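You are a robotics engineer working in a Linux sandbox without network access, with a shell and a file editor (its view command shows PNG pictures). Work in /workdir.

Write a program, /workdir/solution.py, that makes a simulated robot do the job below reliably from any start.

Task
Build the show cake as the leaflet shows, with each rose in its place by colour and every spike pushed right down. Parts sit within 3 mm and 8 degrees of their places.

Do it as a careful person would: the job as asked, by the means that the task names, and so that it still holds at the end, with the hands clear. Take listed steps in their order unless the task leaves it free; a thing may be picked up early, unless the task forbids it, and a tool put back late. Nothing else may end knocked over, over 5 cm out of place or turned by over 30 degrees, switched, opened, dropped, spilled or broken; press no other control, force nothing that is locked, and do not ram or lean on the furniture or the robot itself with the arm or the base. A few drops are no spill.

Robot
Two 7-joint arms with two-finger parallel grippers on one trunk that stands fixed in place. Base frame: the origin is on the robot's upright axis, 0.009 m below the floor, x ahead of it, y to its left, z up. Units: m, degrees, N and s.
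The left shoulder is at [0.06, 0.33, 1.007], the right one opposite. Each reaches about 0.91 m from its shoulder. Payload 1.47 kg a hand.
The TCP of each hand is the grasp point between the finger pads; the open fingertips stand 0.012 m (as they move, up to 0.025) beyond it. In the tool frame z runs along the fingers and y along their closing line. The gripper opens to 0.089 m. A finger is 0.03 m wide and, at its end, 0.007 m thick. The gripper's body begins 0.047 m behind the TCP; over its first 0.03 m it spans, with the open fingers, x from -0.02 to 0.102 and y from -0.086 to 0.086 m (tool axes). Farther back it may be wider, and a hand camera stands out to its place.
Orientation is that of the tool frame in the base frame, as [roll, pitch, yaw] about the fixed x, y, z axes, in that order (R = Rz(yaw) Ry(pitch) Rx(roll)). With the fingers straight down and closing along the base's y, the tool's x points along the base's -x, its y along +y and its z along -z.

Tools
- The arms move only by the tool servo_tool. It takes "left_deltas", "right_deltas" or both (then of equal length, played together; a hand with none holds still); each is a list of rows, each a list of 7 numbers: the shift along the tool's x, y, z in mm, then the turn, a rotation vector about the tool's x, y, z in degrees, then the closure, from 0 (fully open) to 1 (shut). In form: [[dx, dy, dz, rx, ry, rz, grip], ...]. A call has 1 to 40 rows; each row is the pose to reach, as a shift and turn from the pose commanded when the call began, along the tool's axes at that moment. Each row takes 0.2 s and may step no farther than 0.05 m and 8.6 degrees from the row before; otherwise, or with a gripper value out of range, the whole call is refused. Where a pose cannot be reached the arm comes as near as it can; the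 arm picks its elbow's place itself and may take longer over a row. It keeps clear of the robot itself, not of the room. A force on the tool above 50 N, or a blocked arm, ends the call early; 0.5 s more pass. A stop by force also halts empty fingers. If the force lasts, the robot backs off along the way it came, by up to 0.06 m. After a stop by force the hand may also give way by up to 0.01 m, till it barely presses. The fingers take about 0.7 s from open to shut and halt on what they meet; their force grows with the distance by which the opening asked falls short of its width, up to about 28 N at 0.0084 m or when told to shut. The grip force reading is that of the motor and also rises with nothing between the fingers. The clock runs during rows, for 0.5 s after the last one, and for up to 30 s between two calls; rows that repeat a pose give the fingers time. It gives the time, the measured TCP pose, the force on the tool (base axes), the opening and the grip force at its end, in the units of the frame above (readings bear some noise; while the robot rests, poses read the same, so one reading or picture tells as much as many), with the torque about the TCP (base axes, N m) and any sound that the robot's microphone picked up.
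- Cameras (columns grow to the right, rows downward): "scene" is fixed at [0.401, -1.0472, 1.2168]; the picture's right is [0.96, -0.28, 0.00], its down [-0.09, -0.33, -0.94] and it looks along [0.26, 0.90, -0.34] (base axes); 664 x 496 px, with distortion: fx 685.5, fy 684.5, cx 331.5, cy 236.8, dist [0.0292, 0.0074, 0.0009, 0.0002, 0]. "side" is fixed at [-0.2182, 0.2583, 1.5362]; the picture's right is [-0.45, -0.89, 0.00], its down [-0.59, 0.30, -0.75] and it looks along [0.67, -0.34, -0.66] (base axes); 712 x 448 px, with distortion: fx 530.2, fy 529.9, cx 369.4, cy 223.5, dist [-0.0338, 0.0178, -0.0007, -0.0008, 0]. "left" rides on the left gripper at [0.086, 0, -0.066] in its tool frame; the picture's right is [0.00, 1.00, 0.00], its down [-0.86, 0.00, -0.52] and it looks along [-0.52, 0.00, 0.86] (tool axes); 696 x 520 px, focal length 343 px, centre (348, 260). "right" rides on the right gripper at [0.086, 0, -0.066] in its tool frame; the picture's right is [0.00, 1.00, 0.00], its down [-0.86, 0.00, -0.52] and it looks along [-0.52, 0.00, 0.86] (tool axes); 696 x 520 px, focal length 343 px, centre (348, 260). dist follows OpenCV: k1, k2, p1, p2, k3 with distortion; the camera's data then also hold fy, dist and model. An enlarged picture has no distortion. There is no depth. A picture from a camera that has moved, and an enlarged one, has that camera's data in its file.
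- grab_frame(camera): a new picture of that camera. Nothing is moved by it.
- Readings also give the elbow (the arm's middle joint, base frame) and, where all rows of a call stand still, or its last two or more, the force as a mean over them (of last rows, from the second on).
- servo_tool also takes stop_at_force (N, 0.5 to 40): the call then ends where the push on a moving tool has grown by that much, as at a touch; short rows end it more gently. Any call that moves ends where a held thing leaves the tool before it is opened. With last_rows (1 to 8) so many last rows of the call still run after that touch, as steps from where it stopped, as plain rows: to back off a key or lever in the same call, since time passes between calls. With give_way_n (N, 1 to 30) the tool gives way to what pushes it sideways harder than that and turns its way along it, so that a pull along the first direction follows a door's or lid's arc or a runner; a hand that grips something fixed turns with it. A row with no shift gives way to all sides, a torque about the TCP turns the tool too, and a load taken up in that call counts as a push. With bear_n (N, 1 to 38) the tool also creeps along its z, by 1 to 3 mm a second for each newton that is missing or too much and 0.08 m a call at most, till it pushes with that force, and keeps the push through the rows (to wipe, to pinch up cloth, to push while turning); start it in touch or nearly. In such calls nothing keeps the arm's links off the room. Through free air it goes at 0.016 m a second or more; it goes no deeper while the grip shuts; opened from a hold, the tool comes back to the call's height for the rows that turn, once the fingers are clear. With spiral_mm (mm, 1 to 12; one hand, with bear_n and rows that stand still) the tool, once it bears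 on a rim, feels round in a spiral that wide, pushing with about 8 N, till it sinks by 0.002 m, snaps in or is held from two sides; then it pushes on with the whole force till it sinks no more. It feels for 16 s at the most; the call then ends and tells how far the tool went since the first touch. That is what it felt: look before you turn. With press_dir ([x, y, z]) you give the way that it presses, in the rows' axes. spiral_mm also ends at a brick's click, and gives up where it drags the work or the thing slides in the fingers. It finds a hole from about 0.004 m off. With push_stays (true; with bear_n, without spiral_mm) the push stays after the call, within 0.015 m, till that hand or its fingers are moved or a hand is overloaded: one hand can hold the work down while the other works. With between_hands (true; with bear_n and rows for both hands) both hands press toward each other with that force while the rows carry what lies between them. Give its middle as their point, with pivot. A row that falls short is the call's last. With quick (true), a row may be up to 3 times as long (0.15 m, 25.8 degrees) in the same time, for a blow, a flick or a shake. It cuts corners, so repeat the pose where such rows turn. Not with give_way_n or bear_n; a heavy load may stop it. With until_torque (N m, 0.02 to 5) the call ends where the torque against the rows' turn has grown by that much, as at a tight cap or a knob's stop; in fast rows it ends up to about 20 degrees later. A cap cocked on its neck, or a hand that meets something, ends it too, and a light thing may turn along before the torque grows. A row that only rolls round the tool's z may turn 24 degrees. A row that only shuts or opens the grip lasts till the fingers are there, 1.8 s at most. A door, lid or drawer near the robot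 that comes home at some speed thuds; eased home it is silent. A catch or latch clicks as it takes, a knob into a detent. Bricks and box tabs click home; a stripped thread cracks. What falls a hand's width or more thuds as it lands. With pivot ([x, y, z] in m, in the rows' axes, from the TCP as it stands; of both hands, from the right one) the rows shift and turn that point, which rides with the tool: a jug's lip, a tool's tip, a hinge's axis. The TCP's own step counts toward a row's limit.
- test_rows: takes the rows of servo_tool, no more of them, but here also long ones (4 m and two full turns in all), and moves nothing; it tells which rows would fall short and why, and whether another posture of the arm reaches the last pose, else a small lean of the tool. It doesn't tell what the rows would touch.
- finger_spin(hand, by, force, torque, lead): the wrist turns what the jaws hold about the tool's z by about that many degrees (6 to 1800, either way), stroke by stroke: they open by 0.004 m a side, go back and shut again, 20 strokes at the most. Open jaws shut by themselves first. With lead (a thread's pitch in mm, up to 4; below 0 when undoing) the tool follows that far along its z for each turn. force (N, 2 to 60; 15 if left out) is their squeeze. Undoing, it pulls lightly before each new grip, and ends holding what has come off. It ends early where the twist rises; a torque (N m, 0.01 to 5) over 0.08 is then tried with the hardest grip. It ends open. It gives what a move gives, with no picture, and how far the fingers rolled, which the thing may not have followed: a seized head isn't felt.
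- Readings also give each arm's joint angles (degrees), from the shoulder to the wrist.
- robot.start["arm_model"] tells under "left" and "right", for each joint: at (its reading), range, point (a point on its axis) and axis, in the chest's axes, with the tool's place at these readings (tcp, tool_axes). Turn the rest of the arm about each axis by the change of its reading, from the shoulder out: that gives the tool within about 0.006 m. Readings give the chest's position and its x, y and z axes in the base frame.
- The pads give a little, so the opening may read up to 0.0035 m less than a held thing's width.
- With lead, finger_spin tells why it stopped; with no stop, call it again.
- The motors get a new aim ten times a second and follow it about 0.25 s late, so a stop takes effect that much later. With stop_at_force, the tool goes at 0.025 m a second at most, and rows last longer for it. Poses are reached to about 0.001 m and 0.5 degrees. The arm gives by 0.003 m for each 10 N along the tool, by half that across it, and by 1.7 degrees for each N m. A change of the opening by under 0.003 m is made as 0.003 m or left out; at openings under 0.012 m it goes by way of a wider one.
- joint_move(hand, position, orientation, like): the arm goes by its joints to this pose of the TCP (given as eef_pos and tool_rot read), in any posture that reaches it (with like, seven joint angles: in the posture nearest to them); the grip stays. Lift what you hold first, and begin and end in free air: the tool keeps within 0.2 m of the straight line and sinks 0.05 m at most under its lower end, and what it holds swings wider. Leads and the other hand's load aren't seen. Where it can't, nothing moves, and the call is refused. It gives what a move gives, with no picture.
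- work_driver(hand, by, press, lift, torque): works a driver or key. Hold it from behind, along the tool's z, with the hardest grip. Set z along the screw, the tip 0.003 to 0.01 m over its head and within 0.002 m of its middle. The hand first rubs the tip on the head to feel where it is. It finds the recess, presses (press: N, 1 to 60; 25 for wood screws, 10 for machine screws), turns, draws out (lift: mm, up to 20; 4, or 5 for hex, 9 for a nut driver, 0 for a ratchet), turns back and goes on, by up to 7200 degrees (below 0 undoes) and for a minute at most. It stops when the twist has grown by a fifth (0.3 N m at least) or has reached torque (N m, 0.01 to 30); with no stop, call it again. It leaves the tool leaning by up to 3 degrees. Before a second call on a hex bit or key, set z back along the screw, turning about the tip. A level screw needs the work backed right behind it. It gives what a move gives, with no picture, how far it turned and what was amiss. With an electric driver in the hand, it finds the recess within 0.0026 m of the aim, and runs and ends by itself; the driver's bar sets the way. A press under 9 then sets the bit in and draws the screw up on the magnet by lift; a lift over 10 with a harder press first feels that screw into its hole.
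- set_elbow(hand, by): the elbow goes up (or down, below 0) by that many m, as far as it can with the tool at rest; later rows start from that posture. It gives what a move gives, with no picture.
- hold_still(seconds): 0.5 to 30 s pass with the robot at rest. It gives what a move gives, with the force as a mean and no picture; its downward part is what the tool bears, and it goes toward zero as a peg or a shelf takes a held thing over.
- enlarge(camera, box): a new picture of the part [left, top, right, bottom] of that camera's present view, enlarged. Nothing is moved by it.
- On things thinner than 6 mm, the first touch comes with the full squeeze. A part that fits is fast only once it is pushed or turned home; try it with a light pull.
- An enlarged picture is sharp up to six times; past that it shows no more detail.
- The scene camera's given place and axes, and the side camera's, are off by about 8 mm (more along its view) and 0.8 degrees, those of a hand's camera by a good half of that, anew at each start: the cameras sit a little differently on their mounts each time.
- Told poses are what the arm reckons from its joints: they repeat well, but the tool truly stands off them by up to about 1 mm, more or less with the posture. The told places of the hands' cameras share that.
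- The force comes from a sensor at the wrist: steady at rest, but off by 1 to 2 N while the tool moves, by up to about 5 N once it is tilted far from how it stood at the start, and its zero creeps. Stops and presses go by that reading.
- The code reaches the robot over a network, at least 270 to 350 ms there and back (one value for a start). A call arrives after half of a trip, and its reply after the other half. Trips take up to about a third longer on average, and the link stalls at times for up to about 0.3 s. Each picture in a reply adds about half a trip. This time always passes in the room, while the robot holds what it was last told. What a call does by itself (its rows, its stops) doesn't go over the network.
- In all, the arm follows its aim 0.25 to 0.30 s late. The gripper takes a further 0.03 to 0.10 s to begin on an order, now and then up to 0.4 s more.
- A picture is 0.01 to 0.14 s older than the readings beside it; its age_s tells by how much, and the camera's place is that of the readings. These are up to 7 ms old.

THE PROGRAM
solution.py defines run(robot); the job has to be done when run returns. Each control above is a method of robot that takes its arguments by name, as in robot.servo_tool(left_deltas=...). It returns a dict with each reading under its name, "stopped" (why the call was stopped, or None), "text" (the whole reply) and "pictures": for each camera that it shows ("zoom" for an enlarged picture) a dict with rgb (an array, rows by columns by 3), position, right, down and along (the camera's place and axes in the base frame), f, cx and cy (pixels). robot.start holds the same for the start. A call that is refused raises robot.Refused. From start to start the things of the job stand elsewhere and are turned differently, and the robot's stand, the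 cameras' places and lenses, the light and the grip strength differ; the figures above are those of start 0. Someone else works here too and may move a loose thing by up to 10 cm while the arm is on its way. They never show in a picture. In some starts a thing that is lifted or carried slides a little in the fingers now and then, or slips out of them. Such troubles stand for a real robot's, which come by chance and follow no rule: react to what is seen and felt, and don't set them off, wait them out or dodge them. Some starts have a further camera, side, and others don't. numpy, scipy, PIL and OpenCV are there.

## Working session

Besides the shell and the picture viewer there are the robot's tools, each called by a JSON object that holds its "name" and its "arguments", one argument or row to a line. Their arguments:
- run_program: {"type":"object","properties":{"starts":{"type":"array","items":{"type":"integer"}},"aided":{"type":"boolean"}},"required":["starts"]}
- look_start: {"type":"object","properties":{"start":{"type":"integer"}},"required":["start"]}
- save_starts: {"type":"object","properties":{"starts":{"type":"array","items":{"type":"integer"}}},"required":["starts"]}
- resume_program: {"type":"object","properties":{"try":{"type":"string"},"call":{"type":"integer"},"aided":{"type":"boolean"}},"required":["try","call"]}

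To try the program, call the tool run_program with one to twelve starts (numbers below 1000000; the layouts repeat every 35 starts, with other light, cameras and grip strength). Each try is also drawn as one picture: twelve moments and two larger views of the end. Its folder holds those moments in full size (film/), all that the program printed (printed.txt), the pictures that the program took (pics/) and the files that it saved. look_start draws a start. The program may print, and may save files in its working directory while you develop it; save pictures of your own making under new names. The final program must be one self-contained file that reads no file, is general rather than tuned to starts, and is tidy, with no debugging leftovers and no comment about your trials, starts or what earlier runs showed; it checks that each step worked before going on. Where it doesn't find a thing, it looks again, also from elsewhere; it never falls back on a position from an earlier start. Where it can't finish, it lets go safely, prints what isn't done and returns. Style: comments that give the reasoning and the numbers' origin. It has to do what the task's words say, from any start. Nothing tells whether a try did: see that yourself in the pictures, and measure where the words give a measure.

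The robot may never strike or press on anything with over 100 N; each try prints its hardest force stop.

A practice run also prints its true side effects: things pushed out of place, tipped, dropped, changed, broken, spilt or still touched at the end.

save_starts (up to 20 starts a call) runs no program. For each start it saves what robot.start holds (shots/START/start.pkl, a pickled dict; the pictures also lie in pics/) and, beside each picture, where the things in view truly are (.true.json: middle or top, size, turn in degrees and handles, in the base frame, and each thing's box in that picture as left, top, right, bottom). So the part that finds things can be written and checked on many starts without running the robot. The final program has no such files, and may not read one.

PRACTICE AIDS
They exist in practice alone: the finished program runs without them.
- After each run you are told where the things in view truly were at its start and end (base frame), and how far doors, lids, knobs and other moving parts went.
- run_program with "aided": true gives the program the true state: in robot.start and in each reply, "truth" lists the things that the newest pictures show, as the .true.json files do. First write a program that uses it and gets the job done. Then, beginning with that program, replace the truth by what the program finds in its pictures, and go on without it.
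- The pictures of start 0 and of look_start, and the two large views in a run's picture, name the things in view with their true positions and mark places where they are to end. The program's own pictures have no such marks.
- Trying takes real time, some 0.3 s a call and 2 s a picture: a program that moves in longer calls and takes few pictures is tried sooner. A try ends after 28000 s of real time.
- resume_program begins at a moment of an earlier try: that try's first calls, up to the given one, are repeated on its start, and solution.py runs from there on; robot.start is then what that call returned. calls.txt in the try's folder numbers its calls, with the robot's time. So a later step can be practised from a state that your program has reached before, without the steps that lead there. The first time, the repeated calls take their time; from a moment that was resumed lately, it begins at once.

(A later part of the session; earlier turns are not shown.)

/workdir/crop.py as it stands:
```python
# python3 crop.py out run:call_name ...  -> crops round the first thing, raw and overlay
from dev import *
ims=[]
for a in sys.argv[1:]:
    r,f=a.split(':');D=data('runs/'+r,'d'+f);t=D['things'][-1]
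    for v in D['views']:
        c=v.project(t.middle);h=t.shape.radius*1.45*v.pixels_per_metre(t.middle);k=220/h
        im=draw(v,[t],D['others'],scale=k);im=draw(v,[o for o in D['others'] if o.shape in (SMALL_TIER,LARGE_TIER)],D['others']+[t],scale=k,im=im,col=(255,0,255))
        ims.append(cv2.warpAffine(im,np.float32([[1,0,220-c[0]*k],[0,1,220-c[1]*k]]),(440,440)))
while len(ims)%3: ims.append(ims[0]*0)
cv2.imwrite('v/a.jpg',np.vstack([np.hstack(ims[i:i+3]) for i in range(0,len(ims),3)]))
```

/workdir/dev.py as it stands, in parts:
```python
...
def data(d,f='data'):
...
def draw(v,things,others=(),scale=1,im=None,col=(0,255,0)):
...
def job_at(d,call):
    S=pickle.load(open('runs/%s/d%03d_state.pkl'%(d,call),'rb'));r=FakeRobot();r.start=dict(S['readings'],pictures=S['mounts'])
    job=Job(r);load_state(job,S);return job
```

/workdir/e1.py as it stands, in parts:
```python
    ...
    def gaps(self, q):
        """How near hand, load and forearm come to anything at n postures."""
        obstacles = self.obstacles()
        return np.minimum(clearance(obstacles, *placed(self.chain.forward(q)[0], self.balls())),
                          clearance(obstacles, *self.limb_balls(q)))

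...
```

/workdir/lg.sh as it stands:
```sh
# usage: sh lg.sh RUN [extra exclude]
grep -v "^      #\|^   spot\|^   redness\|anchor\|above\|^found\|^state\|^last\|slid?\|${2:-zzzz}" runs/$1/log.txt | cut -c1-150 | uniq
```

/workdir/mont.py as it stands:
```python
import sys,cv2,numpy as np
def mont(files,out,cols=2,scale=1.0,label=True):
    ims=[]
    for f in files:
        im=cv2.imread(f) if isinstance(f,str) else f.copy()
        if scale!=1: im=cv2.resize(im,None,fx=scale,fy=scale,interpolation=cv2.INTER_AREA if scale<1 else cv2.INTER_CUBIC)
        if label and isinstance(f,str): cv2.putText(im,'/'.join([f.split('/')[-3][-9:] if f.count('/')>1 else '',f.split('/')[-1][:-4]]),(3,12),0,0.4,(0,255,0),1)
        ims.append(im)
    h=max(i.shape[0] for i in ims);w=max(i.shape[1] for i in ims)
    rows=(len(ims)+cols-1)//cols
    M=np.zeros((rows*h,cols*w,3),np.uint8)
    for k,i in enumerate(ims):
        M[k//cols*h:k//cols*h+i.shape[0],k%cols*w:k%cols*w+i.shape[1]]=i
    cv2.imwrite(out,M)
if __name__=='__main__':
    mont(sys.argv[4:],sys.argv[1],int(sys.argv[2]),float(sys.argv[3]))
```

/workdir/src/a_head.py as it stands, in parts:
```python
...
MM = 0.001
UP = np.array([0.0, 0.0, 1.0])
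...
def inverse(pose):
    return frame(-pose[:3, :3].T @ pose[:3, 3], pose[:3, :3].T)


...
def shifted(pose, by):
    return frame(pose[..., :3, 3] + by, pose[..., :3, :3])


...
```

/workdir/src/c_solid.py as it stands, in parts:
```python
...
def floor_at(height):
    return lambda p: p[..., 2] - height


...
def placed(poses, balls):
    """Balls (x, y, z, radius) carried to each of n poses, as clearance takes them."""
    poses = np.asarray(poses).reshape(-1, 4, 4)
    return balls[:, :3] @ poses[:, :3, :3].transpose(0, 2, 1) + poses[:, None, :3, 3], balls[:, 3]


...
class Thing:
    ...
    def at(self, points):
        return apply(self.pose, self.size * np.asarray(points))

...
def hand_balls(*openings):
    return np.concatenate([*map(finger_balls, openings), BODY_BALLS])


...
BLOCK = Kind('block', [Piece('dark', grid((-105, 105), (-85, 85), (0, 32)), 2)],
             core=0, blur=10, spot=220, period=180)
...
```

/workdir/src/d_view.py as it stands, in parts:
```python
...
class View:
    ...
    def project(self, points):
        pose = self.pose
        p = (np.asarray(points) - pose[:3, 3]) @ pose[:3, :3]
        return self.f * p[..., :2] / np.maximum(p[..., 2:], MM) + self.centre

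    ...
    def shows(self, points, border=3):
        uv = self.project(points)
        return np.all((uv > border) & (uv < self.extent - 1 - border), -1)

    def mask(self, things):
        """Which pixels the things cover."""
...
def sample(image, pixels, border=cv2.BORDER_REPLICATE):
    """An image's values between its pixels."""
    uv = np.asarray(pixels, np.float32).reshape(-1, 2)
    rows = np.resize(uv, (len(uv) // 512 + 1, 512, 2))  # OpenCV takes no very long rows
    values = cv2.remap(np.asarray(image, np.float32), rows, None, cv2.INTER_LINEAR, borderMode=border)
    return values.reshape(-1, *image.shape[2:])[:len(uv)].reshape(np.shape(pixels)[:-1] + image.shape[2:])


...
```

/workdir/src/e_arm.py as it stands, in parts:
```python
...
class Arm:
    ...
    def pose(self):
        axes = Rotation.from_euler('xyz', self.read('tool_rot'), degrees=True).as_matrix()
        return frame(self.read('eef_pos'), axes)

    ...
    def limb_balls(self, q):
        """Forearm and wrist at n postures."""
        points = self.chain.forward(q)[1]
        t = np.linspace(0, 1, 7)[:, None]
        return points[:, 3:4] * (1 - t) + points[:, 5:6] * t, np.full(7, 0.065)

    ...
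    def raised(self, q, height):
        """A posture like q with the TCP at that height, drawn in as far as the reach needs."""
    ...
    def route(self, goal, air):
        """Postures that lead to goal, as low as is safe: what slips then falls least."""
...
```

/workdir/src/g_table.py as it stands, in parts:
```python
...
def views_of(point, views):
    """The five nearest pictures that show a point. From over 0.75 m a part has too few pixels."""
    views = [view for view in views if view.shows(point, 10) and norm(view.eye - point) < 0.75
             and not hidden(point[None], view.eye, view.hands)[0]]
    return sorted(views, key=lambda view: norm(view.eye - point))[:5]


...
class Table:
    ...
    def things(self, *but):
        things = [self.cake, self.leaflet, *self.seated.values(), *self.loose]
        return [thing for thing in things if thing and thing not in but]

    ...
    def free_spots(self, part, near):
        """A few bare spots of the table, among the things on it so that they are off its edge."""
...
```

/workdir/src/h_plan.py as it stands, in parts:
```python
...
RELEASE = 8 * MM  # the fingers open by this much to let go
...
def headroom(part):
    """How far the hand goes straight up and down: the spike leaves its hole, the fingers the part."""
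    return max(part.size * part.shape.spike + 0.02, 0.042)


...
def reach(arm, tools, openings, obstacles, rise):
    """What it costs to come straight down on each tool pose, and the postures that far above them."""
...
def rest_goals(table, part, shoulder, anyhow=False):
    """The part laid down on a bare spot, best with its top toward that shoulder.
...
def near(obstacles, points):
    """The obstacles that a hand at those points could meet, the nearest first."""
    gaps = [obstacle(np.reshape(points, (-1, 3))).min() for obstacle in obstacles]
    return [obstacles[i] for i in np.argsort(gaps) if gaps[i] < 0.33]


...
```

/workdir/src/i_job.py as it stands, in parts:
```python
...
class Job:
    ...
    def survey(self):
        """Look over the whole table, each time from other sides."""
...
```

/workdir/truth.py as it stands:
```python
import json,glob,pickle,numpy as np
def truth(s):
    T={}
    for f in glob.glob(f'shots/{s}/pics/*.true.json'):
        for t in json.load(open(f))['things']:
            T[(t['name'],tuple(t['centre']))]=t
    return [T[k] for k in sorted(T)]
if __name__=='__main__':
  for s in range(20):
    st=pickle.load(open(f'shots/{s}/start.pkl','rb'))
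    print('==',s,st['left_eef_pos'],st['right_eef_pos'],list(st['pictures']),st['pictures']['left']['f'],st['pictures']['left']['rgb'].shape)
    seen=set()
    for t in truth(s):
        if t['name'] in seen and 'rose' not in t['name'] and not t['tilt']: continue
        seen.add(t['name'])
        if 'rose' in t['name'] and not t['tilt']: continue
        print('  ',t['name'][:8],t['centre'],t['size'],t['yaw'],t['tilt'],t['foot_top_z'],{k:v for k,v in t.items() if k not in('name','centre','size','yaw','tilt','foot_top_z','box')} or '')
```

```bash
cd /workdir && python3 crop.py 013_start17:091_held 013_start17:098_check 013_start17:107_check; sed -n '/^plan rose 4/,/^check @107/p' runs/013_start17/log.txt | cut -c1-170
```

```text
plan rose 4 (red rose) right [0.450 -0.606 0.759] tilt56 cost 2.60 beta23 lean33 open 41.20
      #78 t129/113 r servo [0.450 -0.672 0.879] lean32 w40.9 [0.3 0.5 -0.3] 
      #79 t130/114 r joint [0.452 -0.616 0.867] lean33 w40.9 [0.6 0.7 -0.3] 
      #80 t131/114 r joint [0.452 -0.617 0.830] lean33 w40.9 [0.3 0.5 -0.5] 
last @81 red rose r:0.83/100 [0.9 -0.7 -0.0]
      #82 t133/115 r servo [0.452 -0.617 0.822] lean33 w40.9 [0.4 0.9 -0.3] 
      #83 t137/117 r servo [0.453 -0.617 0.789] lean33 w40.9 [0.5 0.7 -0.1] 
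      #84 t139/119 r servo [0.453 -0.617 0.789] lean33 w31.1 [0.5 0.8 -0.1] 
      #85 t141/121 r servo [0.453 -0.617 0.831] lean33 w31.1 [0.3 0.7 -0.6] 
      #86 t142/122 r joint [0.454 -0.618 0.883] lean33 w31.1 [0.5 0.6 -0.4] 
      #87 t146/125 r joint [0.395 -0.275 0.885] lean23 w31.1 [0.1 0.4 0.2] 
      #88 t148/126 r servo [0.395 -0.275 0.865] lean24 w31.1 [0.1 0.5 0.2] 
   anchor right [0.7 0.4 0.0] 0.94 54
      #90 t152/130 l joint [0.484 -0.150 0.946] lean49 w88.7 [0.8 0.6 -0.1] 
   anchor left [-0.1 -0.2 0.6] 0.55 15
   slid? 47.99 35.13 [9.2 -17.0 7.0] 37.38
held @91 red rose r:0.72/97 l:0.32/51 [0.6 -0.4 -0.5] 0.58
      #92 t154/132 r servo [0.395 -0.275 0.861] lean24 w31.1 [0.0 0.4 -0.1] 
      #93 t155/133 r servo [0.395 -0.274 0.858] lean23 w31.1 [-0.1 0.1 0.0] 
   above [0.3 0.7 2.3]
      #94 t159/136 r servo [0.394 -0.276 0.844] lean23 w31.1 [0.0 0.6 0.0] 
   depth 12.44 of 12.48 [-0.6 -1.2] [0.0 0.6 0.0]
      #95 t161/137 r servo [0.394 -0.275 0.844] lean23 w39.6 [-0.1 0.7 0.0] 
      #96 t163/138 r servo [0.394 -0.275 0.886] lean23 w39.6 [-0.1 0.3 -0.1] 
   anchor right [0.5 0.3 0.0] 0.98 189
   anchor left [0.4 -0.4 -0.1] 0.92 123
check @98 red rose r:0.73/97 l:0.63/113 [0.2 -1.1 2.3] 0.22 -0.00
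      #99 t167/142 l joint [0.436 0.548 1.152] lean10 w88.7 [0.4 0.6 -0.2] 
      #100 t169/143 r servo [0.394 -0.275 0.886] lean23 w0.0 [0.1 0.5 0.0] 
      #101 t171/144 r joint [0.402 -0.292 0.899] lean0 w0.0 [0.4 0.4 0.2] 
      #102 t174/145 r servo [0.402 -0.291 0.865] lean0 w0.0 [0.1 0.4 0.6] STOP stopped in row 10 (right hand): the force on the tool changed by as mu
      #103 t176/147 r servo [0.403 -0.291 0.865] lean0 w0.0 [0.200 0.500 0.800] STOP stopped in row 6 (right hand): the force on the tool changed by as muc
pressed [0.8 0.7 7.6]
      #104 t178/148 r servo [0.402 -0.293 0.899] lean0 w0.0 [0.1 0.4 -0.1] 
   anchor right [0.9 -0.0 0.2] 0.97 147
      #106 t182/152 l joint [0.253 -0.146 1.044] lean43 w88.7 [0.5 0.0 -0.2] 
   anchor left [-0.3 -0.5 -0.2] 0.91 158
check @107 red rose r:0.53/118 l:0.63/115 [1.5 -1.7 1.3] 0.19 -0.00
```

View /workdir/v/a.jpg

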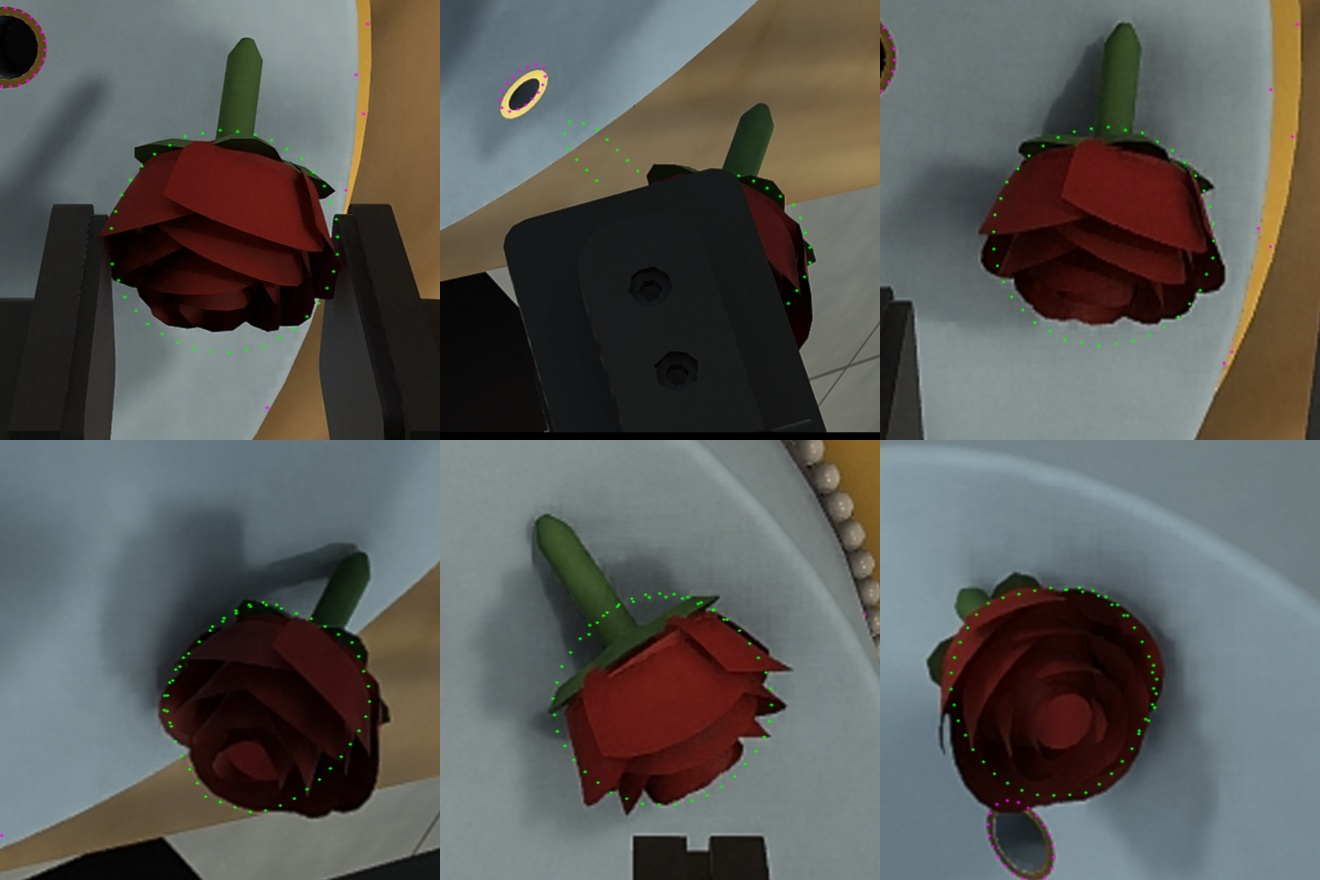

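```bash
cd /workdir && R=runs/013_start17; python3 mont.py v/a.jpg 3 0.62 $R/o081_last0.jpg $R/o125_lost0.jpg $R/o129_held0.jpg $R/o129_held1.jpg $R/o190_lost0.jpg $R/o226_lost0.jpg $R/o291_held1.jpg $R/o402_lost0.jpg $R/o408_held0.jpg; python3 -c "
import cv2;print(cv2.imread('/workdir/v/a.jpg').shape)"
```

```text
(966, 1296, 3)
```

View /workdir/v/a.jpg

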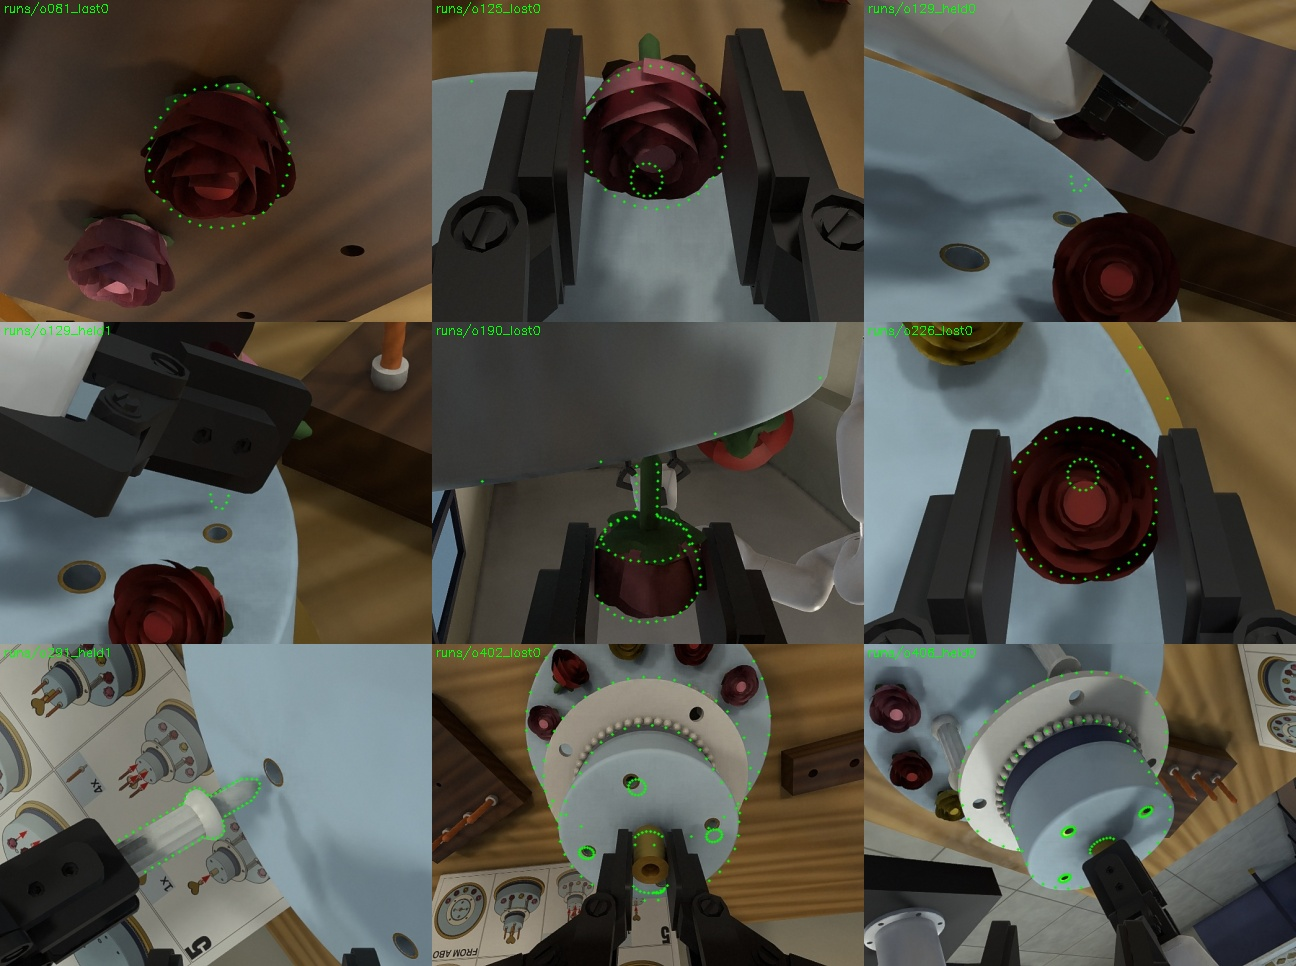

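```bash
cd /workdir && cat > t4.py <<'E'
from dev import *
job=job_at('013_start9',244);T=job.table;arm=job.left
print(np.degrees(arm.joints),arm.pose,arm.gaps(arm.joints))
goals=rest_goals(T,arm.carried,arm.chain.shoulder,True)
tools = goals.poses @ inverse(arm.held.pose)
obstacles = near(T.obstacles(), tools[:, :3, 3])
costs, postures = reach(arm, tools, (arm.opening, arm.opening + RELEASE), obstacles, headroom(arm.held))
print(len(costs),(costs<np.inf).sum(),T.free_spots(arm.carried,arm.chain.shoulder))
i=np.argmin(costs+goals.costs);q=postures[i];print(costs[i],np.degrees(q),tools[i],arm.gaps(q))
for h in (.85,.9,1.0):
    for s in (arm.joints,q):
        r=arm.raised(s,h);print(h,np.degrees(r),r and (arm.gaps(np.linspace(s,r[0],10))/MM).round())
t=time.time();print(arm.route(q,.02),time.time()-t)
E
timeout 500 python3 t4.py; tail -5 runs/013_start9/printed.txt; tail -12 runs/013_start9/log.txt
```

```text
[ 81.   54.2  -9.9  75.5 -41.5  86.2 135.4] [[ 0.356  0.708  0.609  0.381]
 [ 0.382 -0.705  0.597 -0.142]
 [ 0.853  0.02  -0.522  0.807]
 [ 0.     0.     0.     1.   ]] [0.038]
576 0 [array([0.408, 0.171, 0.738]), array([0.558, 0.421, 0.738]), array([0.548, 0.231, 0.738])]
inf [0. 0. 0. 0. 0. 0. 0.] [[-0.995  0.095  0.025  0.405]
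 [-0.095 -0.995  0.011  0.171]
 [ 0.026  0.008  1.     0.729]
 [ 0.     0.     0.     1.   ]] [0.158]
0.85 [[ 81.465  49.799 -10.21   76.2   -41.78   88.882 132.849]] [38. 38. 37. 36. 36. 35. 35. 35. 35. 35.]
0.85 [[0. 0. 0. 0. 0. 0. 0.]] [158. 158. 158. 158. 158. 158. 158. 158. 158. 158.]
0.9 [[ 82.014  45.494 -10.634  75.599 -42.174  92.435 129.46 ]] [38. 37. 35. 35. 34. 34. 34. 34. 35. 35.]
0.9 [[0. 0. 0. 0. 0. 0. 0.]] [158. 158. 158. 158. 158. 158. 158. 158. 158. 158.]
1.0 [[ 83.019  39.903 -11.648  69.626 -43.429 100.692 121.256]] [38. 34. 33. 32. 31. 31. 31. 31. 32. 33.]
1.0 [[0. 0. 0. 0. 0. 0. 0.]] [158. 158. 158. 158. 158. 158. 158. 158. 158. 158.]
[array([0., 0., 0., 0., 0., 0., 0.])] 0.13687610626220703
Setback: the left arm finds no clear way.
Setback: the left arm finds no clear way.
Setback: the left arm finds no clear way.
Setback: the left arm finds no clear way.
Not done: rose 2 (red rose), pillar 1, pillar 2, pillar 3, pillar 4, the small tier, the heart, candle 1, candle 2, candle 3, candle 4
state @244
SETBACK the left arm finds no clear way
state @244
SETBACK the left arm finds no clear way
state @244
SETBACK the left arm finds no clear way
state @244
SETBACK the left arm finds no clear way
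state @244
SETBACK the left arm finds no clear way
      #245 t444/353 l joint [0.381 -0.142 0.884] lean58 w30.8 [0.0 1.6 1.7] 
      #246 t448/356 l joint [0.437 0.548 1.151] lean9 w30.8 [0.2 0.7 0.2] 
```

```bash
cd /workdir && for s in 6 11 17; do grep -B6 -m1 "refused" runs/013_start$s/log.txt | cut -c1-140; grep -m2 -i "refus" runs/013_start$s/calls.txt | cut -c1-400; done; tail -3 runs/013_start11/calls.txt | cut -c1-300
```

```text
      #509 t1018/866 r servo [0.729 -0.382 0.811] lean0 w18.7 [-0.5 -0.7 -0.1] 
      #510 t1025/869 r servo [0.729 -0.382 0.811] lean0 w8.4 [-0.5 -0.6 0.1] 
      #511 t1027/871 r servo [0.729 -0.382 0.852] lean0 w8.4 [-0.7 -0.8 -0.1] 
SETBACK the right arm finds no clear way
state @511
      #512 t1031/876 r joint [0.729 -0.383 0.912] lean0 w8.4 [-0.7 -0.7 -0.2] 
SETBACK joint_move was refused: it found no way there; nothing moved
      #478 t937/780 r servo [0.600 0.058 1.008] lean12 w8.0 [-0.3 -1.4 0.8] STOP stopped in row 8 (right hand): the force on the tool change
   depth 1.48 of 16.13 [-0.4 -0.5] [-0.3 -1.4 0.8]
SETBACK candle 2 does not go in
state @478
      #479 t940/789 l joint [0.437 0.547 1.152] lean10 w14.1 [-0.1 -0.2 -0.2] 
      #480 t942/792 r joint [0.601 0.058 1.017] lean12 w8.0 [-0.2 -1.2 0.2] 
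SETBACK joint_move was refused: it found no way there; nothing moved
   depth 0.47 of 16.87 [-0.3 -0.2] [0.500 0.700 0.700]
SETBACK candle 1 does not go in
state @529
      #530 t1050/859 l joint [0.437 0.548 1.152] lean9 w30.1 [1.0 -0.2 -0.8] 
      #531 t1053/863 r joint [0.492 -0.310 1.209] lean5 w8.5 [0.4 1.0 -0.1] 
      #532 t1055/865 r joint [0.498 -0.047 1.209] lean50 w8.5 [1.0 0.7 -0.1] 
SETBACK joint_move was refused: it found no way there; nothing moved
480 942.1 s joint_move
481 944.1 s joint_move
482 953.0 s joint_move
```

```bash
cd /workdir && sed -n '/^inspect @158/,/^state @166/p' runs/013_start9/log.txt | cut -c1-190; sh lg.sh 013_start17 | sed -n '/^held @408/,/^SETBACK candle 1/p'; sh lg.sh 013_start6 | grep -v "^inspect\|^plan\|depth" | head -34
```

```text
inspect @158 pink rose r:0.65/146 r:0.70/155 [-0.1 0.2 0.3] 61.29 60.97
   redness 0.48
plan rose 1 (pink rose) left [0.443 -0.299 0.744] tilt60 cost 1.46 beta-11 lean48 open 41.85
      #159 t281/239 r joint [0.436 -0.547 1.152] lean10 w38.0 [-0.2 -0.1 -0.3] 
      #160 t283/241 l servo [0.437 0.548 1.151] lean9 w41.6 [0.1 0.8 0.3] 
      #161 t287/242 l joint [0.431 -0.288 0.875] lean49 w41.6 [-0.3 -0.2 1.0] 
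      #162 t288/243 l joint [0.432 -0.287 0.808] lean49 w41.6 [-1.4 -0.4 0.9] 
last @163 pink rose l:0.68/149 [-0.3 0.1 -0.0]
      #164 t290/244 l servo [0.430 -0.288 0.798] lean48 w41.6 [-0.3 0.0 1.3] 
      #165 t293/246 l servo [0.431 -0.287 0.771] lean49 w41.6 [-0.2 -0.2 1.1] STOP stopped in row 12 (left hand): the force on the tool changed by as muc
      #166 t295/248 l servo [0.431 -0.287 0.807] lean49 w41.6 [-0.4 -0.4 1.4] 
SETBACK the fingers met something over the pink rose
state @166
held @408 small tier l:0.68/352 l:0.67/375 [2.2 -0.9 -3.6] 2.36
   depth 7.63 of 10.21 [0.5 0.9] [-0.6 1.5 3.0]
lost @415 small tier r:0.53/148
check @418 small tier l:0.66/452 l:0.64/460 [0.6 0.3 -0.5] 0.81 -0.52
inspect @423 heart l:0.90/149 l:0.76/170 [-0.7 0.3 2.2] 1.27 0.06
plan the heart right [0.660 0.132 0.772] tilt0 cost 0.30 beta-24 lean23 open 15.10
held @438 heart r:0.90/89 l:0.95/147 [0.2 2.2 -0.2] 0.27
   depth 22.32 of 23.52 [0.4 -0.2] [-0.3 1.1 3.0]
check @446 heart l:0.93/184 l:0.89/198 [0.222 0.343 0.815] 0.60 0.17
inspect @452 candle r:0.81/139 r:0.77/141 [-0.3 -0.1 0.4] 2.02 0.49
plan candle 2 right [0.492 -0.497 0.779] tilt0 cost 0.00 beta0 lean0 open 19.39
held @466 candle r:0.69/49 l:0.88/95 [-0.4 0.7 1.6] 0.49
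   depth 14.86 of 16.87 [0.2 0.1] [1.2 0.7 3.3]
check @475 candle l:0.86/131 l:0.80/33 [1.0 -0.5 0.2] 1.86 -0.02
inspect @482 candle r:0.84/117 r:0.78/139 [0.3 0.6 -0.7] 1.64 0.30
plan candle 1 right [0.501 -0.547 0.779] tilt0 cost 0.67 beta0 lean0 open 19.39
held @496 candle r:0.69/42 l:0.41/131 [0.6 -1.8 1.6] 5.59
held @502 candle r:0.68/43 l:0.46/138 [0.1 0.2 0.5] 0.21
   depth -0.43 of 16.87 [0.8 -0.3] [0.6 0.7 0.4]
held @508 candle r:0.70/42 l:0.47/141 [-0.5 -0.2 -0.5] 0.15
   depth -0.03 of 16.87 [0.6 0.4] [0.4 0.5 0.4]
held @514 candle r:0.72/47 l:0.47/139 [-0.2 0.2 0.3] 0.38
   depth -0.19 of 16.87 [0.3 -0.1] [0.8 0.9 0.4]
held @520 candle r:0.74/43 l:0.47/139 [0.7 0.3 0.2] 0.89
   depth -0.51 of 16.87 [0.1 0.2] [0.7 0.8 0.5]
held @526 candle r:0.74/43 l:0.44/141 [-0.7 -0.2 -0.8] 0.11
   depth 0.47 of 16.87 [-0.3 -0.2] [0.500 0.700 0.700]
SETBACK candle 1 does not go in
calibration [513.3 -62.9 721.0] [-77.5 1.0] 0.56 142 [0.5 1.2 -1.8 1.4 -0.5 0.1] [0.1 1.2 0.3 0.5 0.2 0.7]
cake 0.83
leaflet [0.754 0.188 0.721] 153 288.00 699.64 20
held @91 yellow rose r:0.71/127 l:0.83/35 [-1.7 -0.4 0.7] 0.33
check @98 yellow rose r:0.72/117 l:0.81/111 [-0.2 0.7 -1.4] 0.16 -0.00
held @117 red rose r:0.68/122 l:0.85/39 [-1.9 -1.5 -0.0] 4.37
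check @124 red rose r:0.64/116 l:0.69/109 [0.1 -0.1 -0.0] 0.08 0.00
held @144 pink rose r:0.41/127 l:0.69/44 [-1.2 -0.0 1.9] 0.82
held @150 pink rose r:0.38/125 l:0.69/48 [-0.2 -1.0 -0.5] 0.42
check @158 pink rose r:0.66/119 l:0.64/111 [-0.6 0.1 -0.1] 0.08 0.00
held @177 red rose r:0.66/122 l:0.79/50 [-1.4 0.5 0.3] 4.39
check @184 red rose r:0.61/116 l:0.70/111 [-0.5 0.3 -0.5] 0.17 0.00
held @204 pink rose r:0.60/87 l:0.81/76 [14.3 3.9 2.9] 34.67
lost @209 pink rose r:0.58/84
held @215 pink rose l:0.39/39 l:0.72/102 [0.4 -0.7 -0.0] 3.28
check @222 pink rose r:0.78/97 l:0.70/111 [0.1 0.5 0.3] 0.06 -0.00
held @242 pillar l:0.67/162 r:0.87/104 [0.4 0.8 -0.1] 0.18
check @250 pillar l:0.76/135 r:0.52/180 [-0.3 -0.3 0.2] 0.94 0.00
held @276 pillar l:0.74/169 r:0.85/109 [1.4 0.2 0.5] 0.09
check @284 pillar l:0.76/132 r:0.71/177 [0.1 0.0 -0.3] 0.45 -0.00
held @305 pillar l:0.70/171 r:0.83/107 [0.5 -1.0 -0.3] 0.27
check @313 pillar l:0.70/132 r:0.80/164 [-0.0 -0.9 0.0] 0.52 0.00
held @334 pillar l:0.66/161 r:0.45/105 [-0.5 -1.3 0.7] 0.53
check @342 pillar l:0.72/132 r:0.48/177 [-0.4 1.0 -0.4] 0.55 -0.00
held @364 small tier l:0.67/352 r:0.60/345 [1.2 -1.3 0.2] 1.20
check @371 small tier l:0.70/411 r:0.63/415 [0.7 0.6 0.2] 0.35 0.18
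held @392 heart l:0.91/119 r:0.97/136 [1.8 -0.2 1.8] 0.30
check @401 heart r:0.86/110 r:0.83/114 [0.4 -0.7 0.6] 1.74 -0.88
held @420 candle r:0.86/59 l:0.88/88 [1.4 -1.0 2.8] 0.16
check @433 candle l:0.80/49 l:0.88/125 [-0.4 0.3 2.1] 2.57 -0.03
pressed [0.9 2.0 -7.1]
check @444 candle r:0.78/105 l:0.84/126 [0.1 0.6 -1.6] 1.58 -0.01
held @463 candle r:0.83/47 l:0.41/96 [1.2 -2.3 2.4] 1.38
held @469 candle r:0.78/44 l:0.45/99 [0.1 0.2 0.1] 0.32
```

```bash
cd /workdir && sh lg.sh 013_start6 | sed -n '/^check @184/,/^check @222/p;/^held @463/,/^SETBACK/p'; cat > t4.py <<'E'
from dev import *
job=job_at('013_start9',166);T=job.table;arm=job.left
tool=shifted(arm.pose,(0.771-arm.pose[2,3])*UP);b=hand_balls(.0416)
c,r=placed(tool,b)
for t in T.things()+[floor_at(T.height)]:
    d=t(c[0])-r;i=np.argmin(d);l=(t(arm.limb_balls(arm.joints)[0][0]-.036*UP)-.065).min()
    if min(l,d[i])<.05: print(getattr(getattr(t,'shape',0),'name','?'),round(d[i]/MM,1),b[i]/MM,round(l/MM))
E
timeout 500 python3 t4.py; R=runs/013_start6;  python3 crop.py 013_start6:$(basename $(ls $R/d19*_inspect.pkl | tail -1) .pkl | cut -c2-) 013_start6:204_held 013_start9:163_last
```

```text
check @184 red rose r:0.61/116 l:0.70/111 [-0.5 0.3 -0.5] 0.17 0.00
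inspect @189 pink rose r:0.84/94 r:0.49/115 [-1.4 3.6 -1.1] 10.11 37.10
plan rose 1 (pink rose) right [0.632 -0.329 0.757] tilt37 cost 1.45 beta0 lean37 open 40.68
held @204 pink rose r:0.60/87 l:0.81/76 [14.3 3.9 2.9] 34.67
lost @209 pink rose r:0.58/84
held @215 pink rose l:0.39/39 l:0.72/102 [0.4 -0.7 -0.0] 3.28
   depth 15.22 of 16.12 [-0.0 -0.2] [1.3 0.1 1.1]
check @222 pink rose r:0.78/97 l:0.70/111 [0.1 0.5 0.3] 0.06 -0.00
held @463 candle r:0.83/47 l:0.41/96 [1.2 -2.3 2.4] 1.38
   depth 0.35 of 16.59 [-0.2 0.1] [-0.2 -0.4 0.8]
held @469 candle r:0.78/44 l:0.45/99 [0.1 0.2 0.1] 0.32
   depth 12.85 of 16.59 [0.1 -0.3] [-0.4 -0.3 4.2]
check @483 candle l:0.82/110 l:0.81/57 [0.0 -0.1 2.8] 1.27 -0.00
pressed [0.6 0.2 -7.8]
check @498 candle l:0.90/139 l:0.84/53 [0.2 -0.6 -0.0] 1.28 -0.00
inspect @503 candle r:0.79/118 r:0.88/136 [0.9 -1.9 -2.4] 3.74 0.32
plan candle 3 right [0.733 -0.390 0.779] tilt0 cost 0.69 beta0 lean0 open 19.25
SETBACK the right arm finds no clear way
block 12.4 [ 11.5   -24.3    20.219   3.5  ] 163
pink rose 5.7 [-11.5    24.3    20.219   3.5  ] 198
? 12.9 [-11.5    24.3    20.219   3.5  ] 79ls: cannot access 'runs/013_start6/d19*_inspect.pkl': No such file or directory
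Traceback (most recent call last):
  File "/workdir/crop.py", line 5, in <module>
    r,f=a.split(':');D=data('runs/'+r,'d'+f);t=D['things'][-1]
                       ~~~~^^^^^^^^^^^^^^^^^
  File "/workdir/dev.py", line 22, in data
    D=unplain(pickle.load(open(f'{d}/{f}.pkl','rb')))
                          ~~~~^^^^^^^^^^^^^^^^^^^^^
FileNotFoundError: [Errno 2] No such file or directory: 'runs/013_start6/dpkl.pkl'
```

View /workdir/v/a.jpg

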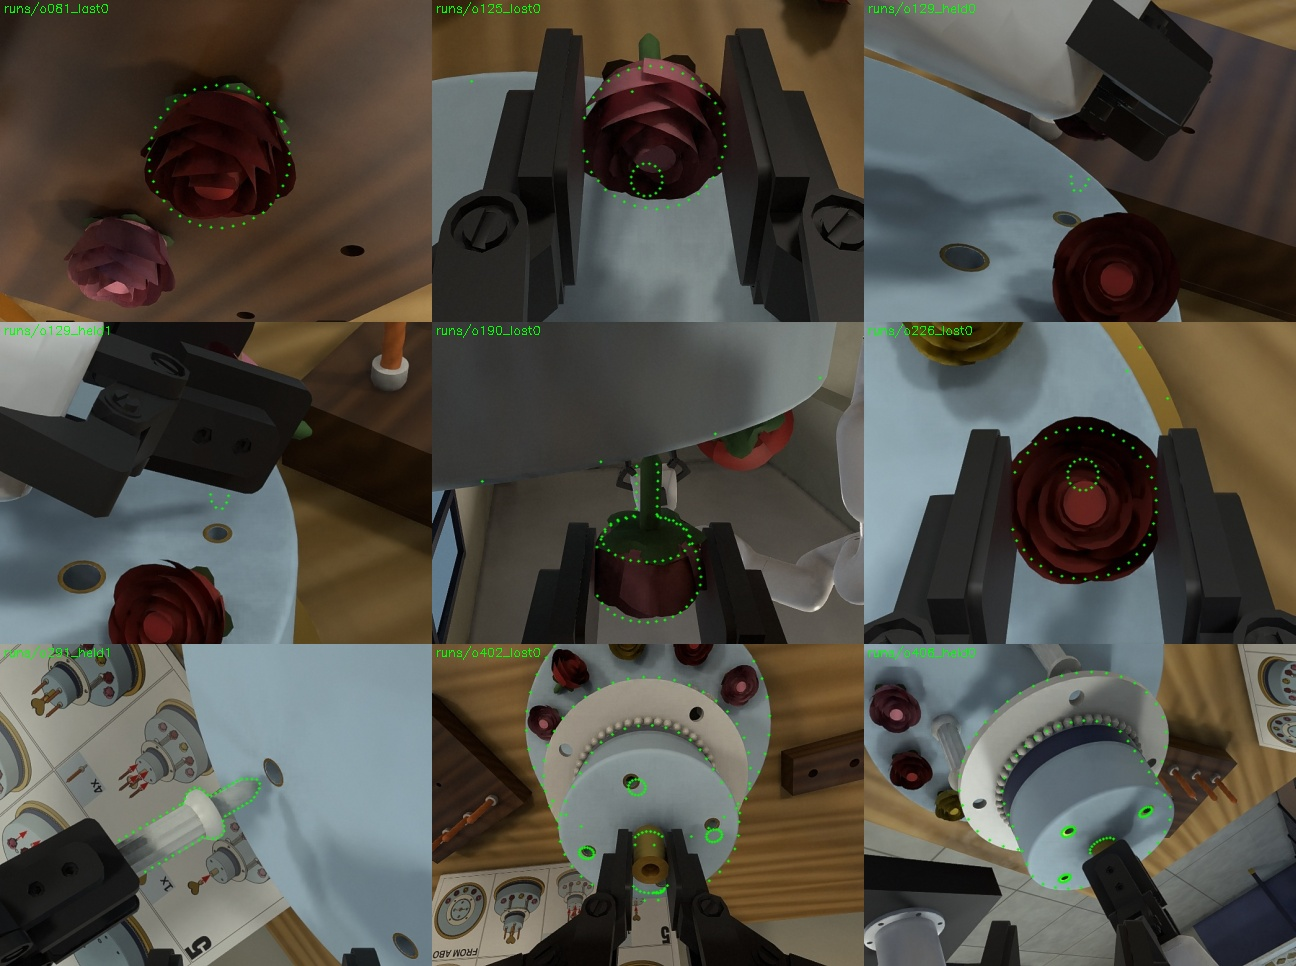

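```bash
cd /workdir && cat > t4.py <<'E'
from dev import *
ims=[]
for f in ('d158_inspect','d163_last'):
    D=data('runs/013_start9',f)
    for v in D['views']:
        im=draw(v,D['things'],D['others'])
        for o in D['others']:
            if o.shape is BLOCK:
                c=o.at(o.shape.corners)
                for a,b in itertools.combinations(range(8),2):
                    if (np.abs(o.shape.corners[a]-o.shape.corners[b])>1e-6).sum()==1:
                        p=np.linspace(c[a],c[b],60);p=p[v.shows(p)]
                        for u in v.project(p): cv2.circle(im,tuple(u.astype(int)),2,(255,0,255),-1)
        ims.append(cv2.resize(im,(464,346)))
cv2.imwrite('v/a.jpg',np.hstack(ims))
E
timeout 500 python3 t4.py
```

```text
(no output)
```

View /workdir/v/a.jpg

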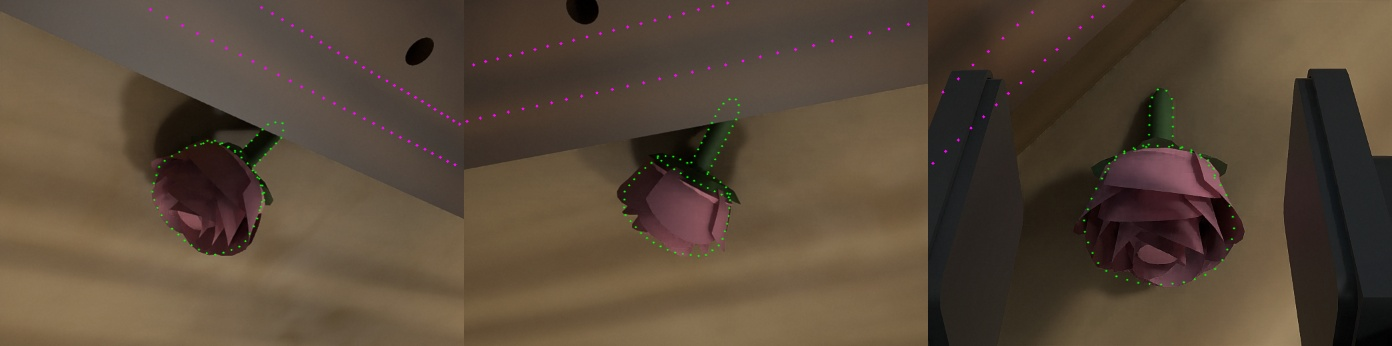

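```bash
cd /workdir && cat > t4.py <<'E'
from dev import *
# top-down orthophoto of the block's top, median over views
ims=[]
for run,st in (('013_start9',97),('013_start6',98),('013_start17',107),('013_start19',97),('013_start0',99),('013_start11',None)):
    st=st or int(sorted(glob.glob('runs/%s/*state.pkl'%run))[1][-13:-10])
    job=job_at(run,st);T=job.table;b=[t for t in T.loose if t.shape is BLOCK][0]
    D=data('runs/'+run,os.path.basename(sorted(glob.glob('runs/%s/*survey.pkl'%run))[0])[:-4])
    xs=np.arange(-150,150,.7);ys=np.arange(125,-125,-.7);X,Y=np.meshgrid(xs,ys);cells=b.at(np.stack([X,Y,0*X+32],-1)*MM)
    V=views_of(b.middle,D['views']);S=[]
    for v in V:
        s=sample(v.rgb,v.project(cells));s[~v.shows(cells)|(sample(v.mask(v.hands)*1.,v.project(cells))>0)]=np.nan;S.append(s)
    im=np.ascontiguousarray(np.clip(np.nan_to_num(np.nanmedian(S,0))*1.6,0,255).astype(np.uint8)[...,::-1])
    cv2.rectangle(im,(int(45/.7),int(40/.7)),(int(255/.7),int(210/.7)),(255,0,255));cv2.putText(im,run+' %.3f'%b.size,(3,12),0,.45,(0,255,0));ims.append(im)
mont(ims,'v/a.jpg',3)
E
timeout 500 python3 t4.py 2>/dev/null
```

```text
(no output)
```

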